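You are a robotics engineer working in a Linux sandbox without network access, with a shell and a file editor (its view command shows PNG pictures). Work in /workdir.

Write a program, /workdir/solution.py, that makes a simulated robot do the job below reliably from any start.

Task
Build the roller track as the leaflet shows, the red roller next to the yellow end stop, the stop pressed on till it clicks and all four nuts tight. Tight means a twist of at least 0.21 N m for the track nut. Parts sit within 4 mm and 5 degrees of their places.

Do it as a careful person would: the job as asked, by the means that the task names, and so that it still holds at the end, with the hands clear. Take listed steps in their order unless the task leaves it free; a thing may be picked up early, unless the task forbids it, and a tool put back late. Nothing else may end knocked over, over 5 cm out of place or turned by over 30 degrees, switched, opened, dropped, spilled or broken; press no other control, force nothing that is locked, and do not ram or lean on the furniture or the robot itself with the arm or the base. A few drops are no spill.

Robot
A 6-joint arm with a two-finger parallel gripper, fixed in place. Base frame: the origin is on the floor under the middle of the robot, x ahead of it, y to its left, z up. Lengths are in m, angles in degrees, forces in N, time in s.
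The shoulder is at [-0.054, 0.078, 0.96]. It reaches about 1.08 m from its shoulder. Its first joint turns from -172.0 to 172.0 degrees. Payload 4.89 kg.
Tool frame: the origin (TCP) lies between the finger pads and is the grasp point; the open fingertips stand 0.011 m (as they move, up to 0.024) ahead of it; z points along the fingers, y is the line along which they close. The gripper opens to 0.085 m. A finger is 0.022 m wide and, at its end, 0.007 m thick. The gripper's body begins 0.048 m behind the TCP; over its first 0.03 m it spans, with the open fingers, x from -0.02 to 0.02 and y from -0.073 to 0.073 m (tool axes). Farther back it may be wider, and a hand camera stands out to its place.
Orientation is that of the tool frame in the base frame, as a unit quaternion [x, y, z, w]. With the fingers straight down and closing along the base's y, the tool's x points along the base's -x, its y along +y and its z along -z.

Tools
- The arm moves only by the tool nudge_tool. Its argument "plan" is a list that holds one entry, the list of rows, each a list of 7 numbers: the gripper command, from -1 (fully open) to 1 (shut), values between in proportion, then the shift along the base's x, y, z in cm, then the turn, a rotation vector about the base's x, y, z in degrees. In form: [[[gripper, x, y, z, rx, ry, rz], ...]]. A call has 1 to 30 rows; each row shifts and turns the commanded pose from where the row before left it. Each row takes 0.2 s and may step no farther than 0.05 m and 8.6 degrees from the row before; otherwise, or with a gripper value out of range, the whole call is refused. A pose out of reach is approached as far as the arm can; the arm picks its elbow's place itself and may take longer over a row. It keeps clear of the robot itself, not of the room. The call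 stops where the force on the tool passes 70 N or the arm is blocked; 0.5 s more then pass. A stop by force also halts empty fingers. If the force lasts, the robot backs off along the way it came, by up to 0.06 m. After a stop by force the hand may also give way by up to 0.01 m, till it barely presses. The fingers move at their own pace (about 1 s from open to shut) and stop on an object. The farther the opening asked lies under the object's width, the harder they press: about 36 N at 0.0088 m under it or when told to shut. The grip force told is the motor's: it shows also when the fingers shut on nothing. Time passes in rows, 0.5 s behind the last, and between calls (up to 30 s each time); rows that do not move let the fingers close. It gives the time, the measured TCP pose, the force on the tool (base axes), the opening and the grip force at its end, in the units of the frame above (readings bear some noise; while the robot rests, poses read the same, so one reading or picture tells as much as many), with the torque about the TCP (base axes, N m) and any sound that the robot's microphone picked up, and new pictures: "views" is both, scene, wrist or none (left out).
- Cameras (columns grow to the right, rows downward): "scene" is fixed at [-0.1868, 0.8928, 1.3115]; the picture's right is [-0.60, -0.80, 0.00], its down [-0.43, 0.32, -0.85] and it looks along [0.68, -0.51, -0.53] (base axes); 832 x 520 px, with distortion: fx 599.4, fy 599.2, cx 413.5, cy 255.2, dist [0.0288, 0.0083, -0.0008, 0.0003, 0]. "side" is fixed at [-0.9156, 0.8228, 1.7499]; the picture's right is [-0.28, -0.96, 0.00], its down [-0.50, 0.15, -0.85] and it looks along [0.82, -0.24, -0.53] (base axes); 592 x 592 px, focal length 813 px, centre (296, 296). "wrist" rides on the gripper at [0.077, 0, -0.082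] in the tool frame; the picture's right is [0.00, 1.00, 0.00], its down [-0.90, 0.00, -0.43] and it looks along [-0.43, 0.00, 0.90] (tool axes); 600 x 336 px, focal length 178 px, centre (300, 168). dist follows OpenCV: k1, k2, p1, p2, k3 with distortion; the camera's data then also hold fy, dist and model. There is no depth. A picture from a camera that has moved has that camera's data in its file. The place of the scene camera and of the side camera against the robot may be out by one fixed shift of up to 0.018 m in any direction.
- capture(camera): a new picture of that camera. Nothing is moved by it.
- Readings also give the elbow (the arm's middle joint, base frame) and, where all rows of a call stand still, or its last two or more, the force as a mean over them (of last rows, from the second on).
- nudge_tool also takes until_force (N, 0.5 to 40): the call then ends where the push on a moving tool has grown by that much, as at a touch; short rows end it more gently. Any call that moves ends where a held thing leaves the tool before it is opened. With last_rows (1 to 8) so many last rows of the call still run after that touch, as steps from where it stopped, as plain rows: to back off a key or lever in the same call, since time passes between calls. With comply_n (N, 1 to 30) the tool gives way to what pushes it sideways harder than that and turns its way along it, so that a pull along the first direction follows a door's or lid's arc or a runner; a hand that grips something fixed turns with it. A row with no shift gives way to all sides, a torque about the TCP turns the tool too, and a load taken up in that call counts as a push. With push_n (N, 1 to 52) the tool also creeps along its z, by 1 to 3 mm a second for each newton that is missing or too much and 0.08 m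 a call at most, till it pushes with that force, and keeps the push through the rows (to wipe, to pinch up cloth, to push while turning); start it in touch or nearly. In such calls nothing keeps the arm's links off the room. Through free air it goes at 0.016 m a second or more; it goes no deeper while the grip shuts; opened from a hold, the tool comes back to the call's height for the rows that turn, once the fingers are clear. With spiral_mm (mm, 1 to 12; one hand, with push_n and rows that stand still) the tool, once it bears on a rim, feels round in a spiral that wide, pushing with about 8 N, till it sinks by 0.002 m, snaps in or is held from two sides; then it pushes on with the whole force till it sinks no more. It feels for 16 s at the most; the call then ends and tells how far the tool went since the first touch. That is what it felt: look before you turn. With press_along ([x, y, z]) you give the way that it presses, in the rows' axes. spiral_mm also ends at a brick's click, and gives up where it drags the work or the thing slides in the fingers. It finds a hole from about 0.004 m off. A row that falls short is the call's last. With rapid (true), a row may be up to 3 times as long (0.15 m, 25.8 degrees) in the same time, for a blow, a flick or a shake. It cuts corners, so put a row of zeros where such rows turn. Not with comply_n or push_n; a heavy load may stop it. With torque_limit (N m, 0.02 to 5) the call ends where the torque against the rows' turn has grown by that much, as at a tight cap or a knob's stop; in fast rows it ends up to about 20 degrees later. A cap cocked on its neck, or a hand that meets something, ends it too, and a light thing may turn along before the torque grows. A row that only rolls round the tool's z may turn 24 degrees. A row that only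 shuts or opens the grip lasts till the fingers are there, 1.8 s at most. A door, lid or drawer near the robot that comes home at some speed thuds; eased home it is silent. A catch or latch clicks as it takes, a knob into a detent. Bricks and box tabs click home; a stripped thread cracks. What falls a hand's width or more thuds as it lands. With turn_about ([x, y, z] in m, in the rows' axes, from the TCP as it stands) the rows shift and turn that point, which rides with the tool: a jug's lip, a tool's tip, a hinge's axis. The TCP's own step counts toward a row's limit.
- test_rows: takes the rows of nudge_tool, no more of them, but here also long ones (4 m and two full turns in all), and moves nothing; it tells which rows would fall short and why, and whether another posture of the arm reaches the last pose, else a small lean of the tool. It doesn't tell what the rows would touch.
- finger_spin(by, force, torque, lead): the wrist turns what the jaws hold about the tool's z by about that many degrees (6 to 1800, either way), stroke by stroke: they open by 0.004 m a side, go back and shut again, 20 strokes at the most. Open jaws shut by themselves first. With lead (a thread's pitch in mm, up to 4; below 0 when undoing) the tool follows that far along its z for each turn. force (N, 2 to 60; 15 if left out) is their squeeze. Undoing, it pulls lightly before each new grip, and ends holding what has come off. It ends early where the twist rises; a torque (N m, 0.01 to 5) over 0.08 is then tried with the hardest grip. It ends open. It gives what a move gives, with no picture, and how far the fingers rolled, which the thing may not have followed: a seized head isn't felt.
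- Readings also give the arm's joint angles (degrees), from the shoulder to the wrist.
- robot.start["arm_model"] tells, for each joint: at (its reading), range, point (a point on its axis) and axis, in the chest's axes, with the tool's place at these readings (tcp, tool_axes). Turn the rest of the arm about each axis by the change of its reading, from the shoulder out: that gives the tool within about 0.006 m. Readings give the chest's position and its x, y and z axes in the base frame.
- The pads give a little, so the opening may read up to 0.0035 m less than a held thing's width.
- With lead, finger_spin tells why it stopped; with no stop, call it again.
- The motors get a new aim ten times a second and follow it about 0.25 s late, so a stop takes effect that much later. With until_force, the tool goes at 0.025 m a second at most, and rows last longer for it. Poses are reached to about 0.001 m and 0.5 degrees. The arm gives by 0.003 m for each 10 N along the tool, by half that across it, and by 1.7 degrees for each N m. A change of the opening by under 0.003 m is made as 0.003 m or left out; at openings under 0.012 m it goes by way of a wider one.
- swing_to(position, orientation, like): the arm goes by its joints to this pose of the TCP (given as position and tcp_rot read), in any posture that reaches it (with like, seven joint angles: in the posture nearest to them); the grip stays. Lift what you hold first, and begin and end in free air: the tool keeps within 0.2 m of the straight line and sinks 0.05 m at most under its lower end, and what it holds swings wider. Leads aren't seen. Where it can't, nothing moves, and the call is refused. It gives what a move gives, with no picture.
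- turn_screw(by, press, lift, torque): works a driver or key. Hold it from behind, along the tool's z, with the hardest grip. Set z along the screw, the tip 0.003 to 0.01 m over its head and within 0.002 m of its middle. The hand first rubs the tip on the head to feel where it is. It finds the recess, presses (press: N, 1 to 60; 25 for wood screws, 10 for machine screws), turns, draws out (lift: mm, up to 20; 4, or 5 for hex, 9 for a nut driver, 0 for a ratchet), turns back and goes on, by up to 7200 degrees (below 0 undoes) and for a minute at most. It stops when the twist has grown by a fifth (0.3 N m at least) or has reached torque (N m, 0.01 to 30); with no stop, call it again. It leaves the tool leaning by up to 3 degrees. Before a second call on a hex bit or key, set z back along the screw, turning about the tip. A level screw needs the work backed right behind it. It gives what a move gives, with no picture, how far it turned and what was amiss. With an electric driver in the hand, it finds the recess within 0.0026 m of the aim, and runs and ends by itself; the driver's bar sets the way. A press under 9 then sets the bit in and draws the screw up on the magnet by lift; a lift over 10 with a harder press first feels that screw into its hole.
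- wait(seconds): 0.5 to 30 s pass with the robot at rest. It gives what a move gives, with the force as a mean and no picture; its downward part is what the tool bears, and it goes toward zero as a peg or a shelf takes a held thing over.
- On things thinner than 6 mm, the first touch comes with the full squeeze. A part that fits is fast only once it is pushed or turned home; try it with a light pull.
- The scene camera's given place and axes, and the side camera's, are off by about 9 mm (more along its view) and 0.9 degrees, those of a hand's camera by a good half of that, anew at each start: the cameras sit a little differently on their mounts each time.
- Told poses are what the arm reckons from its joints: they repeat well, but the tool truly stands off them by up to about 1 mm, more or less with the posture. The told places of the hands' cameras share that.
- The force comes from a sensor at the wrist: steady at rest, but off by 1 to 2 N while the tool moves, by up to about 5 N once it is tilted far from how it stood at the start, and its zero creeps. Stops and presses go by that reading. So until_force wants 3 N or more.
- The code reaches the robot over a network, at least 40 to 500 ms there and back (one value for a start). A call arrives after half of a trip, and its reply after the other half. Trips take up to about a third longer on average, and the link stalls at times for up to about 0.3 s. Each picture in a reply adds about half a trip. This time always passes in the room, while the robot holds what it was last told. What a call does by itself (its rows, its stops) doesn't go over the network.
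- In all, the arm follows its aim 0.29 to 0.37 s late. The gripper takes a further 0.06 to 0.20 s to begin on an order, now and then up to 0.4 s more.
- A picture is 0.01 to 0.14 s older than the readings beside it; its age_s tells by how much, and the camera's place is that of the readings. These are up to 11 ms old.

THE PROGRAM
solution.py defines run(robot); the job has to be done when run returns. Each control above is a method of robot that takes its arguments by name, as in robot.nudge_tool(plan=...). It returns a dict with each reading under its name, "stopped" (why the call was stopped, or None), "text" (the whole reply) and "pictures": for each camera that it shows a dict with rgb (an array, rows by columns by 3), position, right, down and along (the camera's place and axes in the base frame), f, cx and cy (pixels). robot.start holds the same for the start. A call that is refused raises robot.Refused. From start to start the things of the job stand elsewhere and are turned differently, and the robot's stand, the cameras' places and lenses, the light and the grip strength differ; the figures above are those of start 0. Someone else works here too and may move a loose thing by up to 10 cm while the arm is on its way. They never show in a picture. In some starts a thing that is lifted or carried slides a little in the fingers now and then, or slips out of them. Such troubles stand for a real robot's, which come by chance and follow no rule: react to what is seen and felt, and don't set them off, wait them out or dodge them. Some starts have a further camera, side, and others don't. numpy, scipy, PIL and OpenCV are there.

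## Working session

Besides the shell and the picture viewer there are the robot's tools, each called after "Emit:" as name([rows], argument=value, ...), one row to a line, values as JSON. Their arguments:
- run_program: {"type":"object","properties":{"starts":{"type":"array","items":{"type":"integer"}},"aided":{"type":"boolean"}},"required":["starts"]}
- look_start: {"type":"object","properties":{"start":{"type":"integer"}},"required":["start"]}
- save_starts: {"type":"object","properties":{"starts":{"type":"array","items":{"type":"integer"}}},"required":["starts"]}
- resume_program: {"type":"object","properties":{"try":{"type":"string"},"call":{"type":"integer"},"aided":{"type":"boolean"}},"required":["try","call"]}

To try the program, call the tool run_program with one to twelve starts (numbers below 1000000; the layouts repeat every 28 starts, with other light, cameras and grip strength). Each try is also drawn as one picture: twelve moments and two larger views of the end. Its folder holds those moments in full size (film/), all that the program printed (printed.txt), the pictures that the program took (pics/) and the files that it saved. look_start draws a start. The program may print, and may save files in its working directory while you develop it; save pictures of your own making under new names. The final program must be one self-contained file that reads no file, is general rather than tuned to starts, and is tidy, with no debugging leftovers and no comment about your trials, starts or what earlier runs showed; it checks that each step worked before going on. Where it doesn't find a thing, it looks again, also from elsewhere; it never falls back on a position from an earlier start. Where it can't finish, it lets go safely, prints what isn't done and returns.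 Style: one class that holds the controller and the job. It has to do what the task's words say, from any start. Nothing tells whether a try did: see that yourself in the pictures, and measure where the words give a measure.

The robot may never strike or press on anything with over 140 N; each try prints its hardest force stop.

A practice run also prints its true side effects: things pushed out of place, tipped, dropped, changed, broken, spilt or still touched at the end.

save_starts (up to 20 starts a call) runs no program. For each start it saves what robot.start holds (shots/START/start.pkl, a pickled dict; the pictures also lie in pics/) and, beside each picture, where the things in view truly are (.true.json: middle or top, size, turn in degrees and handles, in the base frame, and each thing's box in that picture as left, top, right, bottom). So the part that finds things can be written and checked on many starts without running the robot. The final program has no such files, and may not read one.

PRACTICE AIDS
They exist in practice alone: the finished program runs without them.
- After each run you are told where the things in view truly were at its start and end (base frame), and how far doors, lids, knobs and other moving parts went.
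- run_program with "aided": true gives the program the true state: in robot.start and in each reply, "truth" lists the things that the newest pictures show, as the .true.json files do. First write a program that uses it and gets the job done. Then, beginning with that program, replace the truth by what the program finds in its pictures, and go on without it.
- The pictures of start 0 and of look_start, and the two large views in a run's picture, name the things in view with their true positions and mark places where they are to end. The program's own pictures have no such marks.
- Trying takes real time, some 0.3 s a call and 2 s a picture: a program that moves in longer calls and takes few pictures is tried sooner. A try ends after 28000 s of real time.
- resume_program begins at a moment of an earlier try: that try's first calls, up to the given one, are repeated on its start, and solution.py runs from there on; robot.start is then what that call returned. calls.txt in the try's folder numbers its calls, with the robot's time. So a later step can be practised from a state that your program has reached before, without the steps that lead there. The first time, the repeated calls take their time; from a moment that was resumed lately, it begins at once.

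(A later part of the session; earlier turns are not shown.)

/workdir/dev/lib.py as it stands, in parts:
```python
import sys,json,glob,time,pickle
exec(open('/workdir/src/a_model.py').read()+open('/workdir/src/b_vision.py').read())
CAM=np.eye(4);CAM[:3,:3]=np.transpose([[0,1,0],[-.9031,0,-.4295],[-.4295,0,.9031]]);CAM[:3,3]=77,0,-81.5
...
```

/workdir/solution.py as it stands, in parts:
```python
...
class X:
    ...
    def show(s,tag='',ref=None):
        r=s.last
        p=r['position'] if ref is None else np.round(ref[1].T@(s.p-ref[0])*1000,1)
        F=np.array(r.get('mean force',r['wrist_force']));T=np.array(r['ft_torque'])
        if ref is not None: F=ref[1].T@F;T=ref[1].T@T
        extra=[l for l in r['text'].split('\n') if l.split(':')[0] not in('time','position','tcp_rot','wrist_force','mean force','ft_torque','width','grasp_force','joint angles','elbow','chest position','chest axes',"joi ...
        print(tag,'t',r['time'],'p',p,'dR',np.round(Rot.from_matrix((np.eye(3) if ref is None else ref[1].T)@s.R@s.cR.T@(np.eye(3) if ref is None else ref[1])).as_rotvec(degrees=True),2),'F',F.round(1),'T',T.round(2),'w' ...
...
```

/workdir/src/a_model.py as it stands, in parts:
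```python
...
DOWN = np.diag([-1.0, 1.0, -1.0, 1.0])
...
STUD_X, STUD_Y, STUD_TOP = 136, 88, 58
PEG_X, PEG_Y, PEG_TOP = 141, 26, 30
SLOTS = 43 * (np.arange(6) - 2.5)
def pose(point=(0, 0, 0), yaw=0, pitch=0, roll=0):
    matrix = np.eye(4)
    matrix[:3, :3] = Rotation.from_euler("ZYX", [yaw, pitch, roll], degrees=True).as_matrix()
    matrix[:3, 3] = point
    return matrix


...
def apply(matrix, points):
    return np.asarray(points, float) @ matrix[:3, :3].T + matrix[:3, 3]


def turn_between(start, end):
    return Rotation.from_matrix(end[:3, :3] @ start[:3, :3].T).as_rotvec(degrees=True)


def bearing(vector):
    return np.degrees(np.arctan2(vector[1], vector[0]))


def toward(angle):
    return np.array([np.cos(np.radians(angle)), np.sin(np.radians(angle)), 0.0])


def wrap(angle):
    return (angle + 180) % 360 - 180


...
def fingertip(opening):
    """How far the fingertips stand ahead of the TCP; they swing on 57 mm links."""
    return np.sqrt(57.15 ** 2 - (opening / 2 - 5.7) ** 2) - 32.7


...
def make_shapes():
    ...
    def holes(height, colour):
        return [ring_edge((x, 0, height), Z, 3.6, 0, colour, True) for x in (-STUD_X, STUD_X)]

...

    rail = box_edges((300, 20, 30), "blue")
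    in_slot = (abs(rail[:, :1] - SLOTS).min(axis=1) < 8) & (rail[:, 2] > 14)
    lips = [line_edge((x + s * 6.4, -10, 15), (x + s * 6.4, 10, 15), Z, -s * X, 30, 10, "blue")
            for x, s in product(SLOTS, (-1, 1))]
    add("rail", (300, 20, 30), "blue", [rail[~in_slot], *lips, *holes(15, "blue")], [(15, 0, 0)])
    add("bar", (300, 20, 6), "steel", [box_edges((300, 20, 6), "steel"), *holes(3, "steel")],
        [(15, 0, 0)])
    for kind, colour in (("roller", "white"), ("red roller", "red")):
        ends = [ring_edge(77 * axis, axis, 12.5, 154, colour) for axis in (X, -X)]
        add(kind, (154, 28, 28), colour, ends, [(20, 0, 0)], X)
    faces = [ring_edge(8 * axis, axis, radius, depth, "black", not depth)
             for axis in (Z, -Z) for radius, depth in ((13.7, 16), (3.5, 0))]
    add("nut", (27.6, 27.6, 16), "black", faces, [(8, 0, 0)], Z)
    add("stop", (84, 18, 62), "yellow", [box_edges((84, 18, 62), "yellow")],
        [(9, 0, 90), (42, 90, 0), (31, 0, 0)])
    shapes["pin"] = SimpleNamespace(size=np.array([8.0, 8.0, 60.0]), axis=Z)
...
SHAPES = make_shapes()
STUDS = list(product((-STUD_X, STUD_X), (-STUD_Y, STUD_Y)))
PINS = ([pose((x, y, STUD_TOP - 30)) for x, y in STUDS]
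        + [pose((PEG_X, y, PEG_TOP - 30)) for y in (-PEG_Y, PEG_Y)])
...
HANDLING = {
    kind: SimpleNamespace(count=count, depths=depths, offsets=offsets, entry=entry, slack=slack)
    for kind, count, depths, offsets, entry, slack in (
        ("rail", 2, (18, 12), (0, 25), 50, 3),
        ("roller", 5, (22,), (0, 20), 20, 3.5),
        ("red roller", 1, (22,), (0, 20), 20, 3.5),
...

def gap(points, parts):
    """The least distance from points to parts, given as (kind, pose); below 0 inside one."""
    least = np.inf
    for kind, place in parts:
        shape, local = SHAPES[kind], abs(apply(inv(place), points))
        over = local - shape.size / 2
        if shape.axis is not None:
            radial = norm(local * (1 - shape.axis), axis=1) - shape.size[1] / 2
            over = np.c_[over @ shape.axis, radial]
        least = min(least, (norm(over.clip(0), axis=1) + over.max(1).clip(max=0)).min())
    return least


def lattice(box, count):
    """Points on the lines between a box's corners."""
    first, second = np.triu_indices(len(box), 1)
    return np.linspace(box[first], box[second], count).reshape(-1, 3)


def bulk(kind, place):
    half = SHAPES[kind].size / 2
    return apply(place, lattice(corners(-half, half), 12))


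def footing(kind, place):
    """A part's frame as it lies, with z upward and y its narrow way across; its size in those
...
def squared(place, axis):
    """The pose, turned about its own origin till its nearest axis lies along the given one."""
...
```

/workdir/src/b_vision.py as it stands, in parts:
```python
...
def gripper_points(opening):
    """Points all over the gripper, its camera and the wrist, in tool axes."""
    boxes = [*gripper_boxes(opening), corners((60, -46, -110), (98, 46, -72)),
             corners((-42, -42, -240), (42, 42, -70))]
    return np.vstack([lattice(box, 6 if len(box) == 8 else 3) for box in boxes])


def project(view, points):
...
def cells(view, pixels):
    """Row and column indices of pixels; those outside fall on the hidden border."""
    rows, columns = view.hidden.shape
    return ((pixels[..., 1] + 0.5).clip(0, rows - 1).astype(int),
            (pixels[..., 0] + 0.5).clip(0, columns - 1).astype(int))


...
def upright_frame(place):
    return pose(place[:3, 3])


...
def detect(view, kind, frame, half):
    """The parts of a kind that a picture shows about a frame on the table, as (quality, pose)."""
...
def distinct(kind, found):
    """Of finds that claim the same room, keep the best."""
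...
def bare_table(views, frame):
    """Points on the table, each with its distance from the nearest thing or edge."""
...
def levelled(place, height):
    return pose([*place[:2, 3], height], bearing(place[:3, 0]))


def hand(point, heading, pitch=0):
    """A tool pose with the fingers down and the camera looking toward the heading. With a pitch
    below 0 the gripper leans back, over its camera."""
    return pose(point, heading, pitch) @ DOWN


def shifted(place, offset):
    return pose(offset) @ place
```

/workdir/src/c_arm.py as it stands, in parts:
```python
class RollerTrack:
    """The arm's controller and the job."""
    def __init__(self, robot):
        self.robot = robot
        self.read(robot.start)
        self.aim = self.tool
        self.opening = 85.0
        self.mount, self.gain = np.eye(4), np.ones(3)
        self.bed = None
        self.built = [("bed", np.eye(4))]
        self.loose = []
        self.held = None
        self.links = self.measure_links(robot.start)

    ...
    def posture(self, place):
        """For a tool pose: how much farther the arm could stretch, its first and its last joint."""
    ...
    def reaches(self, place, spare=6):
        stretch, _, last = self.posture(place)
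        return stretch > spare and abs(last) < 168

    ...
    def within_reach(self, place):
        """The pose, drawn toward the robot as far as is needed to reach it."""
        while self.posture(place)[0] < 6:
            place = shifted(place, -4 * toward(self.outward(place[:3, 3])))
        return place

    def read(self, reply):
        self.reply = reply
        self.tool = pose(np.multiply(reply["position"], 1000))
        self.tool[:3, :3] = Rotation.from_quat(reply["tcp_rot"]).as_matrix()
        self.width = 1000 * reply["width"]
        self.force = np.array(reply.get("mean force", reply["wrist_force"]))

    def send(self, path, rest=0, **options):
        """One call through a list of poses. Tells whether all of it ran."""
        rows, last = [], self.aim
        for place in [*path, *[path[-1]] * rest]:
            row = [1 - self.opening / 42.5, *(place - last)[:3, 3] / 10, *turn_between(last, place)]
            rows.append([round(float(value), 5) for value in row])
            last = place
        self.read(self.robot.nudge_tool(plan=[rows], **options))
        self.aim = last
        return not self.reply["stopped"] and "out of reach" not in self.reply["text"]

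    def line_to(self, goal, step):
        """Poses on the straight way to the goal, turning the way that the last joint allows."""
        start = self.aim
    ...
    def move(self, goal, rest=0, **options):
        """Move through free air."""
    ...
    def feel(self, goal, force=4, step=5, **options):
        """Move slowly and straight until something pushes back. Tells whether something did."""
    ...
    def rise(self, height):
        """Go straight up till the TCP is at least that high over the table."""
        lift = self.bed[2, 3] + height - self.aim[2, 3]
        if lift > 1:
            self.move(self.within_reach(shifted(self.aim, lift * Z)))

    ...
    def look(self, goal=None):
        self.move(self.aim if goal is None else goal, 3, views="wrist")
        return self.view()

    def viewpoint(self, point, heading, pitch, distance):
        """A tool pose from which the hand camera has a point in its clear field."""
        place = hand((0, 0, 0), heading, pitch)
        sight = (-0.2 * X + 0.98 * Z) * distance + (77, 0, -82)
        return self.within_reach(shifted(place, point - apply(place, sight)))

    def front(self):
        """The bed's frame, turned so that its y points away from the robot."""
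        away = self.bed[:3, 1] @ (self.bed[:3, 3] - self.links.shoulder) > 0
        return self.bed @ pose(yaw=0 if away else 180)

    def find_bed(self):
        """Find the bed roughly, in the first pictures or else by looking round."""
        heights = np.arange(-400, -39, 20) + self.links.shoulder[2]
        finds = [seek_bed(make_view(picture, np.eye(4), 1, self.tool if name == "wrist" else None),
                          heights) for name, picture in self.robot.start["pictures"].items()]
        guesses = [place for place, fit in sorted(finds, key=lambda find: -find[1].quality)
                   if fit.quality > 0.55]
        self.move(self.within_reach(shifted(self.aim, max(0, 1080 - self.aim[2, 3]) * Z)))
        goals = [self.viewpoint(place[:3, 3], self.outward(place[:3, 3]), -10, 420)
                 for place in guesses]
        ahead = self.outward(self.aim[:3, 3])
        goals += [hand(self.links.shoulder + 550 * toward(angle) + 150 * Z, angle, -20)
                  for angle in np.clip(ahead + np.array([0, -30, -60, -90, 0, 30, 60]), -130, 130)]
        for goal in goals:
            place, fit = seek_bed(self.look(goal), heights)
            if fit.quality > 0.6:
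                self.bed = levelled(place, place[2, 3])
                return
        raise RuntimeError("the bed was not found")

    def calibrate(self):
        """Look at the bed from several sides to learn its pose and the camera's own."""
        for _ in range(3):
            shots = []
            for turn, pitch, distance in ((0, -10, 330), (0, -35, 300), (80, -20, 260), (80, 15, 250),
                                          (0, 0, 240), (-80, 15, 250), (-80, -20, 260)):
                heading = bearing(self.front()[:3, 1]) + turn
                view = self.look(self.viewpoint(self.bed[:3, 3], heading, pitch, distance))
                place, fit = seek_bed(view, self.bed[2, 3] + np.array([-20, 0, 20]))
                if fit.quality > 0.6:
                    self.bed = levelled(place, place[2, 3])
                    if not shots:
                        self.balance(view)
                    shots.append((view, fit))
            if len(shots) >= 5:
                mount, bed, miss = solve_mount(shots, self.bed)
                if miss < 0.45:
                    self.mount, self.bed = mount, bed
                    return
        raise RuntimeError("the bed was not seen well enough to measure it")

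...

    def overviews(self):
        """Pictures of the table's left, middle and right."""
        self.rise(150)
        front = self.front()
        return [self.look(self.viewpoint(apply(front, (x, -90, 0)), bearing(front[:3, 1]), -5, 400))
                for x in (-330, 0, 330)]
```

View /workdir/v/a.png

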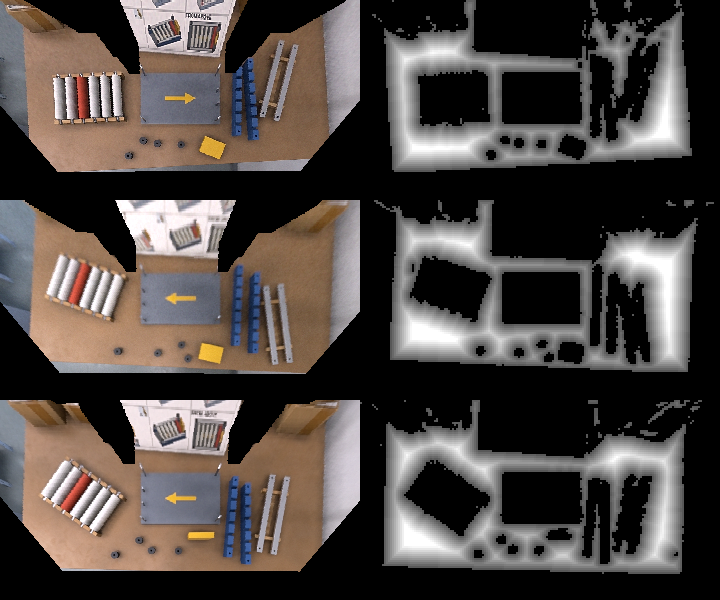

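```bash
cd /workdir && python - <<'EOF'
p='src/c_arm.py';s=open(p).read()
s=s.replace('''        self.bed = None
''','''        self.bed = self.table = self.room = None
''')
s=s.replace('''        self.aim = last
        return not self.reply''','''        self.aim = last
        if self.held and self.width < self.held.width - 4:
            self.held, self.aim = None, self.tool
            raise RuntimeError("it slipped out of the fingers")
        return not self.reply''')
s=s.replace('''        lift = self.bed[2, 3] + height''','''        lift = self.table[2, 3] + height''')
s=s.replace('''                    self.mount, self.bed = mount, bed
''','''                    self.mount, self.bed = mount, bed
                    self.table = self.front()
''')
s=s.replace("if miss < 0.45:","if miss < 0.55:").replace("if fit.quality > 0.55]","if fit.quality > 0.45]")
s=s[:s.index('    def overviews')]
open(p,'w').write(s.rstrip()+'\n')
EOF
cat > src/d_job.py <<'EOF'

    def assembly(self):
        return [(kind, self.bed @ place) for kind, place in self.built]

    def in_hand(self):
        return [(self.held.kind, self.tool @ self.held.grip)] if self.held else []

    def others(self, part=None):
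        """All that is known to lie about, but for one loose part."""
        return self.assembly() + [other for other in self.loose if other is not part]

    def obstacles(self, part=None):
        return self.others(part) + [("pin", self.bed @ pin) for pin in PINS]

    def track(self, view, spreads=((2, 2, 0.5, 0.05, 0.05, 0.7), (15, 15, 1, 0.05, 0.05, 6))):
        """Update the bed's pose from a picture. Tells whether the track was seen."""
        bed, best = levelled(self.bed, self.table[2, 3]), 0.45
        parts = [(kind, bed @ place) for kind, place in self.built]
        for spread in spreads:
            fit = register(view, parts, bed, spread, self.in_hand() + self.loose, spread[0] > 2)
            if fit.quality > best:
                place, best = fit.motion @ bed, fit.quality + 0.05
                self.bed = levelled(place, place[2, 3])
        return best > 0.45

    def survey(self):
        """Look over the whole table for the track, the loose parts and the room between them."""
        self.rise(150)
        frames = [self.table @ pose((x, -40, 0)) for x in (-330, 0, 330)]
        heading = bearing(self.table[:3, 1])
        views = [self.look(self.viewpoint(apply(frame, -50 * Y), heading, -5, 400)) for frame in frames]
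        self.loose = []
        self.track(views[1], [(2, 2, 0.5, 0.05, 0.05, 0.7), (110, 110, 1, 0.05, 0.05, 30)])
        self.room = bare_table(views, self.table)
        for kind, handling in HANDLING.items():
            seated = [place[:3, 3] for name, place in self.assembly() if name == kind]
            if len(seated) < handling.count:
                finds = [find for view, frame in zip(views, frames)
                         for find in detect(view, kind, frame, (400, 330))]
                finds = [(kind, place) for quality, place in distinct(kind, finds) if quality > 0.55
                         and all(norm(place[:3, 3] - seat) > 25 for seat in seated)]
                self.loose += finds[:handling.count - len(seated)]

    def loose_parts(self, kind):
        parts = [part for part in self.loose if part[0] == kind]
        if not parts:
            raise RuntimeError(f"no loose {kind} is in sight")
        return parts

    def sight(self, part, view):
        """Update a loose part's pose from a close picture. Tells how far it was off."""
        kind, place = part
        spread = (9, 9, 1, 0.2, 0.2, 0.01 if kind == "nut" else 600 / SHAPES[kind].size[0])
        fit = register(view, [part], upright_frame(place), spread, self.others(part))
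        if fit.quality < 0.45:
            raise RuntimeError(f"the {kind} is not where it was seen")
        before = bulk(*part)
        place[:] = fit.motion @ place
        return norm(bulk(*part) - before, axis=1).max()

    def check_hold(self, view):
        """Measure how the held part lies between the fingers."""
        frame = self.tool @ DOWN @ pose(-fingertip(self.width) * Z)
        best, motion = 0.4, np.eye(4)
        for slide, turn in ((1, 1), (12, 12)):
            spread = (slide, 0.4, slide, 0.2, turn, 0.2)
            if self.held.kind == "nut":
                spread = (slide, 0.4, slide / 4, 0.2, turn / 4, 0.01)
            fit = register(view, self.in_hand(), frame, spread, rough=slide > 1)
            if fit.quality > best:
                best, motion = fit.quality + 0.06, fit.motion
        self.held.grip = centred(inv(self.tool) @ motion @ self.tool @ self.held.grip)

    # ---- Taking and carrying ----

    def crowding(self, tool, opening, obstacles):
        """A cost for a tool pose: high where the gripper comes near things or is out of reach."""
        if not (self.reaches(tool) and self.reaches(shifted(tool, 60 * Z), 2)):
            return np.inf
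        points = apply(tool, gripper_points(opening))
        near = [part for part in obstacles if gap(tool[None, :3, 3], [part]) < 160]
        clear = min(gap(points, near), points[:, 2].min() - self.table[2, 3] + 4)
        return 2 * max(0, 3 - clear) + 10 * max(0, -clear)

    def grasp_for(self, part, tilted=False):
        """The best way to take a part: its cost, the tool pose and the opening. A tilted grasp
        comes in at 45 degrees, to tip the part over."""
        kind, place = part
        handling, obstacles = HANDLING[kind], self.obstacles(part)
        frame, (length, width, tall), _ = footing(kind, place)
        if tilted and length < 100 and tall < 20:
            width = 62
        options = []
        if tilted:
            options = [(0, (length / 2 - 26, 0, max(tall / 2 - 26, 10.5 - tall / 2)), 45)]
        else:
            for depth, back, lean in product(handling.depths, handling.offsets, range(0, 29, 7)):
                lowest = (0.5 if tall < 10 else 4) + 11 * np.sin(np.radians(lean)) - tall / 2
                cost = (0.3 * lean + 0.1 * (back - handling.offsets[0])
                        + 0.3 * (handling.depths[0] - depth))
                options.append((cost, (-back, 0, max(tall / 2 - depth, lowest)), -lean))
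        best = np.inf, None, None
        for yaw in range(0, 360, 20 if kind == "nut" else 180):
            for (cost, point, pitch), play in product(options, (18, 12, 7) if width > 40 else (12, 7)):
                tool = frame @ pose(yaw=yaw) @ hand(point, 0, pitch) @ pose(-fingertip(width) * Z)
                cost += 0.01 * abs(self.posture(tool)[2]) + 0.15 * (18 - play)
                if cost < best[0]:
                    cost += self.crowding(tool, width + play, obstacles)
                    best = min(best, (cost, tool, width + play), key=lambda grasp: grasp[0])
        return (*best, width)

    def travel(self, goal):
        """Go to a pose from above, turning over the table's front, where nothing tall stands."""
        hang = self.tool[2, 3] - bulk(*self.in_hand()[0])[:, 2].min() if self.held else 35
        self.rise(76 + hang)
        above = shifted(goal, max(0, self.table[2, 3] + 76 + hang - goal[2, 3]) * Z)
        if self.held and SHAPES[self.held.kind].size[0] > 100:
            for place in (self.aim, above):
                behind = apply(inv(self.table), apply(place @ self.held.grip, (0, 0, 0)))[1] + 30
                self.move(self.within_reach(shifted(place, -max(0, behind) * self.table[:3, 1])))
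        self.move(self.within_reach(above))

    def take(self, part, tilted=False):
        """Pick a loose part up, looking at it closely first."""
        kind, place = part
        for turn in range(4):
            cost, tool, opening, width = self.grasp_for(part, tilted)
            if cost > 60:
                raise RuntimeError(f"the gripper can't get at the {kind}")
            if turn and off < 1.5 and norm(turn_between(self.aim, tool)) < 5:
                break
            top = bulk(*part)[:, 2].max() - apply(tool, fingertip(width) * Z)[2]
            above = self.within_reach(shifted(tool, (top + 45) * Z))
            self.opening = min(opening, 85)
            if not turn or norm(turn_between(self.aim, tool)) > 10:
                self.travel(above)
            off = self.sight(part, self.look(above))
        self.opening = min(opening, 85)
        self.move(shifted(tool, (top + 12) * Z))
        if self.feel(tool, 6, 6):
            if self.tool[2, 3] - tool[2, 3] > 3:
                raise RuntimeError(f"something is in the way to the {kind}")
            self.move(shifted(self.aim, Z))
        self.grip(0)
        if abs(self.width - width) > 2.5:
            raise RuntimeError(f"the fingers did not shut on the {kind}")
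        if kind == "nut":
            place[:] = pose(place[:3, 3], bearing(-self.tool[:3, 0]))
        self.loose = [other for other in self.loose if other is not part]
        self.held = SimpleNamespace(kind=kind, width=self.width, opening=min(opening, 85),
                                    grip=centred(inv(self.tool) @ place))
        self.move(shifted(self.aim, 25 * Z))
        self.check_hold(self.look(self.within_reach(shifted(self.aim, 35 * Z))))

    def fetch(self, kind):
        parts = self.loose_parts(kind)
        self.take(min(parts, key=lambda part: self.grasp_for(part)[0]
                      + 0.01 * norm((part[1] - self.bed)[:3, 3])))

    def let_go(self):
        """Open the fingers and draw them off the part."""
        opening, self.held = self.held.opening, None
        self.grip(opening)
        self.move(shifted(self.aim, -25 * self.aim[:3, 2]))

    def free_spot(self, kind, avoid=()):
        """A place on the table's front half with room for a part and for the hand."""
        points, room = self.room
        need = min(norm(SHAPES[kind].size) / 2 + 20, 70)
        local = apply(inv(self.table), points)
        reach = norm((points - self.links.shoulder)[:, :2], axis=1)
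        keep = (room > need / 2) & (local[:, 1] < -20) & (reach > 450) & (reach < 870)
        points, room = points[keep], room[keep]
        if not len(points):
            raise RuntimeError(f"there is no room to put the {kind} down")
        track = distances(points, [("bed", self.bed), *avoid])
        room = np.min([room, track - 15, distances(points, self.loose)], axis=0)
        score = (np.minimum(room, need) + 0.3 * np.minimum(track, 2 * need)
                 - 0.02 * norm(points - self.tool[:3, 3], axis=1))
        return points[score.argmax()]

    def put_down(self, spot, turns=(0,), pitch=None):
        """Set the held part on the table, with the hand turned from outward by the best of the turns."""
        kind, held = self.held.kind, self.held
        pitch = -np.degrees(np.arcsin(self.aim[2, 0])) * -1 if pitch is None else pitch

        def resting(turn):
            place = squared(hand(spot, self.outward(spot) + turn, pitch) @ held.grip, Z)
            place[:3, 3] = spot + footing(kind, place)[1][2] / 2 * Z
            return place @ inv(held.grip)

        turn = min(turns, key=lambda turn: self.crowding(resting(turn), held.opening, self.obstacles()))
        self.travel(shifted(resting(turn), 30 * Z))
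        self.check_hold(self.look(shifted(resting(turn), 30 * Z)))
        self.move(shifted(resting(turn), 10 * Z))
        if not self.feel(shifted(resting(turn), -10 * Z), 4, 3):
            raise RuntimeError(f"the {kind} did not meet the table")
        part = kind, squared(self.tool @ held.grip, Z)
        part[1][2, 3] = spot[2] + footing(*part)[1][2] / 2
        self.let_go()
        self.loose.append(part)
        return part

    # ---- Building in ----

    def tool_for(self, seat, height):
        """The tool pose that has the held part a height over a seat on the bed."""
        return shifted(self.bed @ seat, height * Z) @ inv(self.held.grip)

    def height_over(self, seat):
        """How high the held part's higher end is over its seat."""
        half = SHAPES[self.held.kind].size[0] * 0.45 * X
        return apply(inv(self.bed @ seat) @ self.tool @ self.held.grip, [half, -half])[:, 2].max()

    def hover(self, seat, height):
        """Hold the part over its seat, measuring both in one picture."""
        view = self.look(self.tool_for(seat, height))
        self.check_hold(view)
        if not self.track(view):
            raise RuntimeError("the track is not where it was seen")

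    def insert(self, seat):
        """Bring the held part to a seat and lower it in. Gives the seat, turned as the part is."""
        kind = self.held.kind
        handling = HANDLING[kind]
        seat = min((seat @ pose(yaw=yaw) for yaw in ((0,) if kind == "nut" else (0, 180))),
                   key=lambda seat: abs(self.posture(self.tool_for(seat, 0))[2])
                   + 500 * (not self.reaches(self.tool_for(seat, 60), 2)))
        self.travel(self.tool_for(seat, handling.entry + 30))
        self.hover(seat, handling.entry + 30)
        for x, y, yaw in ((0, 0, 0), (0, 0, 0), (1, 0, 0), (-1, 0, 0), (0, 1, 0), (0, -1, 0),
                          (0, 0, 0.5), (0, 0, -0.5)):
            self.hover(seat, handling.entry + 6)
            aim = seat @ pose((x, y, 0), yaw)
            self.move(self.tool_for(aim, handling.entry + 4))
            if self.lower(aim):
                return seat
            self.move(shifted(self.aim, (handling.entry + 6 - min(self.height_over(seat), handling.entry)) * Z))
        raise RuntimeError(f"the {kind} does not go in")

    def lower(self, seat):
        """Lower the held part from just over the track. Tells whether it got down to its seat."""
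        kind = self.held.kind
        handling = HANDLING[kind]
        self.feel(self.tool_for(seat, handling.entry - 8), 4, 2)
        if kind == "nut":
            if self.height_over(seat) > handling.slack:
                self.send([self.aim], 2, push_n=5, spiral_mm=5)
                self.aim = self.tool
            return self.height_over(seat) < handling.slack + 1
        self.check_hold(self.look())
        for _ in range(3):
            if not handling.slack < self.height_over(seat) < handling.entry - 4:
                break
            self.feel(self.tool_for(seat, -3), 7, 3)
            self.check_hold(self.look())
        return self.height_over(seat) < handling.slack

    def confirm(self, kind, seat):
        """See that a part sits in its seat, and count it as built in."""
        view = self.look(self.within_reach(shifted(self.aim, 65 * Z)))
        self.track(view)
        place = self.bed @ seat
        fits = [register(view, [(kind, place)], upright_frame(place) @ pose(yaw=bearing(place[:3, 0])),
                         spread, self.assembly(), spread[0] > 1)
                for spread in ((1, 1, 1, 0.2, 0.2, 0.3), (5, 5, 20, 1, 5, 2))]
        fit = fits[1] if fits[1].quality > fits[0].quality + 0.08 else fits[0]
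        points = bulk(kind, place)
        if fit.quality < 0.35 or norm(apply(fit.motion, points) - points, axis=1).max() > 4:
            raise RuntimeError(f"the {kind} does not sit right")
        self.built.append((kind, seat))

    def fit_part(self, kind, seat):
        self.fetch(kind)
        seat = self.insert(seat)
        self.let_go()
        self.confirm(kind, seat)

    # ---- Drawing the bed within reach ----

    def plan_pull(self):
        """The shift that brings the far studs within reach of the upright tool and meets the
        fewest things; the beds along its way; and the things that are in that way."""
        first = min(self.loose_parts("rail"), key=lambda part: gap(bulk(*part), [("bed", self.bed)]))
        studs = apply(self.bed, [(x, y, 130) for x, y in STUDS])
        plans = []
        for angle in range(-30, 31, 10):
            way, length = toward(bearing(self.front()[:3, 1]) + 180 + angle), 0
            while not all(self.reaches(hand(stud + length * way, self.outward(stud)), 12) for stud in studs):
                length += 4
            beds = [("bed", shifted(self.bed, share * length * way)) for share in (0.3, 0.6, 1)]
            blockers = [part for part in self.loose if part is not first and gap(bulk(*part), beds)
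                        < min(gap(bulk(*part), [("bed", self.bed)]) - 4, 16 if part[0] == "nut" else 26)]
            cost = sum(1 if kind in ("nut", "stop") else 20 for kind, _ in blockers)
            plans.append((cost + length / 50 + abs(angle) / 60, length * way, beds, blockers))
        return first, *min(plans, key=lambda plan: plan[0])[1:]

    def clear_the_way(self):
        for _ in range(8):
            _, _, beds, blockers = self.plan_pull()
            small = [part for part in blockers if part[0] in ("nut", "stop")]
            if not small:
                return
            part = min(small, key=lambda part: self.grasp_for(part)[0] - 5 * (part[0] == "stop"))
            self.take(part)
            self.put_down(self.free_spot(part[0], beds), (0, -45, 45) if part[0] == "nut" else (-90, 90))

    def fit_near_rail(self):
        """Set the near rail on its studs, and draw the bed nearer by it if that is needed."""
        self.clear_the_way()
        rail, pull, _, _ = self.plan_pull()
        self.take(rail)
        seat = self.insert(inv(self.bed) @ self.front() @ pose((0, -STUD_Y, 23)))
        if norm(pull):
            before = self.tool
            self.send(self.line_to(shifted(self.aim, pull), 6), 2)
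            self.aim = self.tool
            self.bed = shifted(self.bed, (self.tool - before)[:3, 3] * (1, 1, 0))
        self.let_go()
        self.confirm("rail", seat)

    # ---- The nuts ----

    def twist_felt(self):
        """The torque about the upright, as a mean of a few readings."""
        readings = []
        for _ in range(3):
            self.send([self.aim])
            readings.append(self.reply["ft_torque"][2])
        return np.mean(readings)

    def fit_nut(self, stud):
        self.fetch("nut")
        seat = self.insert(pose((*stud, 52), bearing(stud)))
        tips = apply(self.tool, fingertip(self.width) * Z)
        self.held = None
        self.tighten(tips)
        self.grip(40)
        self.rise(110)
        self.built.append(("nut", seat))

    def tighten(self, tips):
        """Run the nut between the fingertips down its stud, stroke by stroke, and pull it tight."""
        outward, width = self.outward(tips), self.width

        def at(turn):
            return hand(tips + fingertip(width) * Z, outward + turn)

        def regrip(opening):
            self.grip(42)
            turn = wrap(bearing(-self.aim[:3, 0]) - outward)
            tips[2] = max(tips[2] - 2, self.bed[2, 3] + 50)
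            self.send([at(turn), *[at(angle) for angle in np.linspace(turn, 120, 14)]], 1)
            zero = self.twist_felt()
            self.grip(opening)
            return zero

        self.aim = at(wrap(bearing(-self.aim[:3, 0]) - outward))
        for _ in range(16):
            regrip(width - 3)
            if self.send([at(turn) for turn in range(108, -121, -12)], 1, torque_limit=0.1):
                continue
            self.aim = at(wrap(bearing(-self.tool[:3, 0]) - outward))
            zero, felt = regrip(0), []
            for turn in range(116, 40, -4):
                self.send([at(turn)], 1)
                felt.append(self.twist_felt() - zero)
                if felt[-1] > 0.3 or len(felt) > 5 and min(felt[-4:]) > 0.24:
                    return
        raise RuntimeError("the nut did not get tight")

    # ---- The end stop ----

    def find_holes(self, part):
        """Look at one narrow face of the stop, and turn its frame so that the holes lie at -z."""
        place, outward = part[1], self.outward(part[1][:3, 3])
        if (Z - toward(outward)) @ place[:3, 2] > 0:
            place[:] = place @ pose(roll=180)
        if abs(place[2, 2]) > 0.7:
            goal = self.viewpoint(place[:3, 3], outward, 0, 230)
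        else:
            goal = self.viewpoint(place[:3, 3], bearing(place[:3, 2]), -35, 200)
        self.travel(goal)
        view = self.look(goal)
        self.sight(part, view)
        spots = [(x, 0, -31) for x in (-PEG_Y, PEG_Y, -10, 0, 10)]
        levels = view.smooth[cells(view, project(view, apply(place, spots)))][:, 0]
        if levels[:2].mean() > 0.7 * levels[2:].mean():
            place[:] = place @ pose(roll=180)

    def stand_stop(self):
        """Tip the stop over, a quarter turn at a time, till it stands on its holes."""
        for _ in range(8):
            part = self.loose_parts("stop")[0]
            if abs(part[1][2, 1]) < 0.7:
                self.find_holes(part)
                if part[1][2, 2] > 0.7:
                    return
            if self.grasp_for(part, True)[0] < 8:
                self.take(part, True)
                self.put_down(self.free_spot("stop"), (0, -25, 25), -45)
            else:
                self.take(part)
                self.put_down(self.free_spot("stop"), (-90, 90))
        raise RuntimeError("the stop could not be stood on its holes")

    def fit_stop(self):
        self.stand_stop()
        self.fetch("stop")
        seat = self.insert(pose((PEG_X, 0, 39), 90))
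        self.let_go()
        self.rise(110)
        self.grip(0)
        top = hand(apply(self.bed @ seat, (31 + fingertip(0)) * Z), bearing(-self.aim[:3, 0]))
        self.move(shifted(top, 18 * Z))
        self.feel(shifted(top, -3 * Z), 4, 2)
        while self.force[2] < 58 and self.aim[2, 3] > top[2, 3] - 20:
            if not self.send([shifted(self.aim, -1.5 * Z)], 2) or "heard" in self.reply["text"]:
                break
        self.rise(120)
        self.grip(60)
        self.confirm("stop", seat)

    # ---- The job ----

    def recover(self):
        """After a mishap: put down what is held, get the hand clear and look over the table."""
        if self.held:
            self.rise(130)
            self.put_down(self.free_spot(self.held.kind))
        elif self.width < 60:
            self.grip(self.width + 10)
        self.survey()

    def attempt(self, name, step, *arguments):
        for tries in range(6):
            try:
                if tries:
                    self.recover()
                return step(*arguments)
            except RuntimeError as trouble:
                print(f"{name}: {trouble}")
        raise RuntimeError(f"{name} is not in place")

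    def build(self):
        self.find_bed()
        self.calibrate()
        self.survey()
        far = np.sign(self.bed[:3, 1] @ self.table[:3, 1]) * STUD_Y
        self.attempt("the near rail", self.fit_near_rail)
        self.attempt("the far rail", self.fit_part, "rail", pose((0, far, 23)))
        for kind, x in zip(["roller"] * 5 + ["red roller"], SLOTS):
            self.attempt(f"a {kind}", self.fit_part, kind, pose((x, 0, 32), 90))
        for y in (far, -far):
            self.attempt("a keeper bar", self.fit_part, "bar", pose((0, y, 41)))
        for stud in STUDS:
            self.attempt("a nut", self.fit_nut, stud)
        self.attempt("the end stop", self.fit_stop)
        self.rise(200)
EOF
python - <<'EOF'
p='/workdir/src/a_model.py';s=open(p).read()
a=s.index('def gap(');b=s.index('def lattice')
s=s[:a]+'''def distances(points, parts):
    """How far each point is from the nearest of parts, given as (kind, pose); below 0 inside."""
    least = np.full(len(points), np.inf)
    for kind, place in parts:
        shape, local = SHAPES[kind], abs(apply(inv(place), points))
        over = local - shape.size / 2
        if shape.axis is not None:
            radial = norm(local * (1 - shape.axis), axis=1) - shape.size[1] / 2
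            over = np.c_[over @ shape.axis, radial]
        least = np.minimum(least, norm(over.clip(0), axis=1) + over.max(1).clip(max=0))
    return least


def gap(points, parts):
    return distances(points, parts).min()


'''+s[b:]
s+='''

def centred(grip):
    """A part's pose in the tool frame, as the flat fingers force it to be."""
    result = squared(grip, Y)
    result[1, 3] = 0
    return result
'''
open(p,'w').write(s)
EOF
cat > dev/tail.py <<'EOF'


import pickle, time, traceback, sys
np.set_printoptions(suppress=True, linewidth=220)
LOG = open("log.txt", "w")
def log(*a): print(*a, file=LOG, flush=True)
def show(T): return np.r_[T[:3, 3], Rotation.from_matrix(T[:3, :3]).as_euler("ZYX", degrees=True)].round(1)
class Spy:
    def __init__(s, robot): s.r = robot; s.start = robot.start; s.Refused = robot.Refused; s.n = 0; s.last = robot.start; s.pics = 0; s.states = {}
    def __getattr__(s, name):
        def call(**k):
            s.n += 1; s.last = r = getattr(s.r, name)(**k)
            extra = [l for l in r['text'].split('\n') if l.startswith('heard') or 'out of reach' in l]
            if extra or (r['stopped'] and 'until_force' not in k and 'torque_limit' not in k): log('   !!', s.n, r['stopped'], extra)
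            return r
        return call
G = {}
FITS = []
_solve_mount, _register, _print = solve_mount, register, print
def solve_mount(shots, bed):
    out = _solve_mount(shots, bed)
    log("mount", show(out[0]), "bed", show(out[1]), "miss", round(out[2], 3), [round(float(f.quality), 2) for v, f in shots])
    return out
def register(view, parts, frame, spread, others=(), rough=True):
    fit = _register(view, parts, frame, spread, others, rough)
    who = sys._getframe(1).f_code.co_name
    if who not in ("detect", "seek_bed"):
        G.setdefault('q', []).append(f"{who[:5]}:{fit.quality:.2f}{show(inv(frame) @ fit.motion @ frame)[[0,1,2,3,4]]}".replace('  ', ' '))
        FITS.append(dict(n=G['spy'].n, who=who, parts=[(k, p.copy()) for k, p in parts], frame=frame, spread=spread, others=[(k, p.copy()) for k, p in others], rough=rough, motion=fit.motion, quality=fit.quality, told=view.told, camera=view.camera, tool=view.tool, width=G['j'].width, gain=G['j'].gain))
    return fit
def print(*a, **k):
    if k: return _print(*a, **k)
    log("TROUBLE", G['spy'].n, *a, G.pop('q', '')); _print(G['spy'].n, *a)
def trace(name, after=None):
    plain = getattr(RollerTrack, name)
    def wrapped(self, *a, **k):
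        out = plain(self, *a, **k)
        log(f"{G['spy'].n} {name}", after(self, out, *a) if after else '', *G.pop('q', ''))
        return out
    setattr(RollerTrack, name, wrapped)
def rel(j): return show(inv(j.bed) @ j.tool @ j.held.grip) if j.held else ''
trace('survey', lambda j, o: [(k, *show(inv(j.table) @ p)[:4].round().tolist()) for k, p in j.loose])
trace('plan_pull', lambda j, o: (o[1].round(), [k for k, _ in o[3]]))
trace('take', lambda j, o, *a: (j.held.kind, round(j.width, 1), j.reply['grasp_force'], j.held.opening, show(DOWN @ j.held.grip)))
trace('hover', lambda j, o, *a: (rel(j), show(j.bed)[:4]))
trace('lower', lambda j, o, *a: (o, rel(j), j.force))
trace('put_down', lambda j, o, *a: show(inv(j.table) @ o[1]))
trace('confirm', lambda j, o, *a: (a[0], j.reply['time']))
trace('tighten', lambda j, o, *a: G.pop('tq', ''))
trace('find_holes', lambda j, o, *a: show(a[0][1]))
_felt = RollerTrack.twist_felt
def felt(self):
    out = _felt(self); G.setdefault('tq', []).append(round(float(out), 2)); return out
RollerTrack.twist_felt = felt
def run(robot):
    G['spy'] = spy = Spy(robot); G['j'] = j = RollerTrack(spy)
    try:
        j.build(); log("DONE")
    except Exception:
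        log(traceback.format_exc(), G); _print("FAILED", traceback.format_exc().splitlines()[-1])
    pickle.dump(FITS, open('fits.pkl', 'wb'))
EOF
cat > mk.sh <<'EOF'
cd /workdir; cat src/a_model.py src/b_vision.py src/c_arm.py src/d_job.py dev/tail.py > solution.py; python -m py_compile solution.py && wc -l solution.py
EOF
sh mk.sh
```

```text
1309 solution.py
```

```bash
cd /workdir && tail -16 runs/009_start0/log.txt | cut -c1-150; python - <<'EOF'
p='/workdir/src/d_job.py';s=open(p).read()
s=s.replace('''        if tilted and length < 100 and tall < 20:
            width = 62
''','')
s=s.replace("pitch = -np.degrees(np.arcsin(self.aim[2, 0])) * -1 if pitch is None else pitch","pitch = np.degrees(np.arcsin(self.aim[2, 0])) if pitch is None else pitch")
open(p,'w').write(s)
EOF
sh mk.sh
```

```text
pre t 508.9 p [0.5583, 0.2693, 0.8683] dR [-0.34 -0.11  0.  ] F [ 0.7 -0.5  0.3] T [ 0.09  0.05 -0.02] w 0.0399 0.0  []
at t 513.4 p [0.5586, 0.2692, 0.8085] dR [-0.34 -0.11  0.  ] F [ 0.5 -0.2  0.6] T [0.07 0.   0.01] w 0.0399 0.1  []
grip t 515.2 p [0.5585, 0.2693, 0.8086] dR [-0.34 -0.11  0.  ] F [ 0.3 -0.1  0.7] T [0.07 0.04 0.01] w 0.0182 35.8  []
lift t 516.8 p [0.5583, 0.2692, 0.8684] dR [-0.34 -0.11  0.  ] F [-0.3 -0.2 -0.7] T [ 0.04  0.05 -0.01] w 0.0182 35.9  []
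hover t 522.4 p [140.1   0.7  99.5] dR [ 0.08 -0.41 -0.14] F [ 0.6  0.3 -0.6] T [-0.02  0.09  0.02] w 0.0182 35.9  []
in t 526.0 p [140.4   0.8  77.8] dR [-0. -0.  0.] F [ 0.9 -0.4  0.9] T [0.05 0.15 0.02] w 0.0182 36.0 STOP []
press t 527.4 p [140.4   0.8  77.7] dR [-0. -0.  0.] F [ 0.8 -0.1  2.4] T [-0.    0.12  0.01] w 0.0182 35.6  []
press t 528.7 p [140.5   0.9  77.5] dR [0.15 0.06 0.  ] F [ 0.5 -0.6  6.2] T [-0.04  0.17  0.02] w 0.0182 35.5  []
press t 530.1 p [140.6   1.   77.5] dR [-0. -0.  0.] F [ 0.2 -1.2  8.3] T [-0.1   0.19  0.02] w 0.0182 36.0  []
press t 531.4 p [141.5   0.5  76.6] dR [ 0.05  0.11 -0.11] F [ 0.5 -2.4 11.2] T [-0.06  0.28  0.  ] w 0.0182 35.9  ['heard: snap']
press t 532.8 p [141.5   0.5  76.6] dR [ 0.05  0.11 -0.11] F [ 2.1 -1.5 12.4] T [-0.16  0.25  0.01] w 0.0182 35.9  []
press t 534.1 p [141.5   0.5  76.6] dR [ 0.05  0.11 -0.11] F [ 1.7 -2.1 15.7] T [-0.24  0.31  0.01] w 0.0182 35.7  []
press t 535.5 p [141.5   0.5  76.6] dR [ 0.05  0.11 -0.11] F [ 1.4 -2.7 18.1] T [-0.22  0.3   0.  ] w 0.0182 36.1  []
press t 536.9 p [141.5   0.5  76.6] dR [ 0.15  0.06 -0.1 ] F [ 1.  -3.6 21.4] T [-0.21  0.32  0.  ] w 0.0182 35.4  []
press t 538.2 p [141.5   0.5  76.5] dR [ 0.11 -0.05  0.  ] F [ 0.6 -4.2 23.6] T [-0.3   0.3   0.01] w 0.0182 35.4  []
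press t 539.6 p [141.5   0.5  76.5] dR [ 0.11 -0.05  0.  ] F [ 0.4 -4.7 25.7] T [-0.28  0.27  0.01] w 0.0182 35.9  []
1307 solution.py
```

Emit:
run_program(starts=[0])

```text
start 0: the program ran to its end; ended at 436 s after 213 calls; force stops 0; side effects: none; picture: runs/013_start0/film.png
truly, at the start (base frame, m): track bed middle [0.651, 0.454, 0.769], turned -44.0 degrees; side rail middle [0.785, 0.285, 0.755], turned 49.0 degrees; keeper bar middle [0.857, 0.122, 0.755], turned 49.0 degrees; side rail middle [0.753, 0.184, 0.755], turned 45.0 degrees; keeper bar middle [0.899, 0.085, 0.755], turned 49.0 degrees; track roller middle [0.351, 0.632, 0.76], turned -53.0 degrees; track roller middle [0.377, 0.598, 0.76], turned -53.0 degrees; track roller middle [0.404, 0.564, 0.76], turned -53.0 degrees; track roller middle [0.273, 0.734, 0.76], turned -53.0 degrees; track roller middle [0.299, 0.7, 0.76], turned -53.0 degrees; brake roller middle [0.325, 0.666, 0.76], turned -53.0 degrees; track nut middle [0.442, 0.422, 0.748], turned -175.0 degrees; track nut middle [0.413, 0.367, 0.748], turned 21.0 degrees; track nut middle [0.507, 0.302, 0.748], turned -45.0 degrees; track nut middle [0.496, 0.401, 0.748], turned -24.0 degrees; end stop middle [0.594, 0.234, 0.749], turned 152.0 degrees
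truly, at the end (base frame, m): track bed middle [0.651, 0.454, 0.769], turned -44.0 degrees; side rail middle [0.59, 0.39, 0.763], turned -44.0 degrees; keeper bar middle [0.857, 0.122, 0.755], turned 49.0 degrees; side rail middle [0.793, 0.179, 0.765], turned 13.0 degrees; keeper bar middle [0.899, 0.085, 0.755], turned 49.0 degrees; track roller middle [0.351, 0.632, 0.76], turned -53.0 degrees; track roller middle [0.377, 0.598, 0.76], turned -53.0 degrees; track roller middle [0.404, 0.564, 0.76], turned -53.0 degrees; track roller middle [0.273, 0.734, 0.76], turned -53.0 degrees; track roller middle [0.299, 0.7, 0.76], turned -53.0 degrees; brake roller middle [0.325, 0.666, 0.76], turned -53.0 degrees; track nut middle [0.442, 0.422, 0.748], turned -175.0 degrees; track nut middle [0.413, 0.367, 0.748], turned 21.0 degrees; track nut middle [0.507, 0.302, 0.748], turned -45.0 degrees; track nut middle [0.496, 0.401, 0.748], turned -24.0 degrees; end stop middle [0.594, 0.234, 0.749], turned 152.0 degrees
122 the far rail: the rail does not go in
188 the far rail: the rail does not go in
201 the far rail: no loose rail is in sight
205 the far rail: no loose rail is in sight
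209 the far rail: no loose rail is in sight
213 the far rail: no loose rail is in sight
FAILED RuntimeError: the far rail is not in place
```

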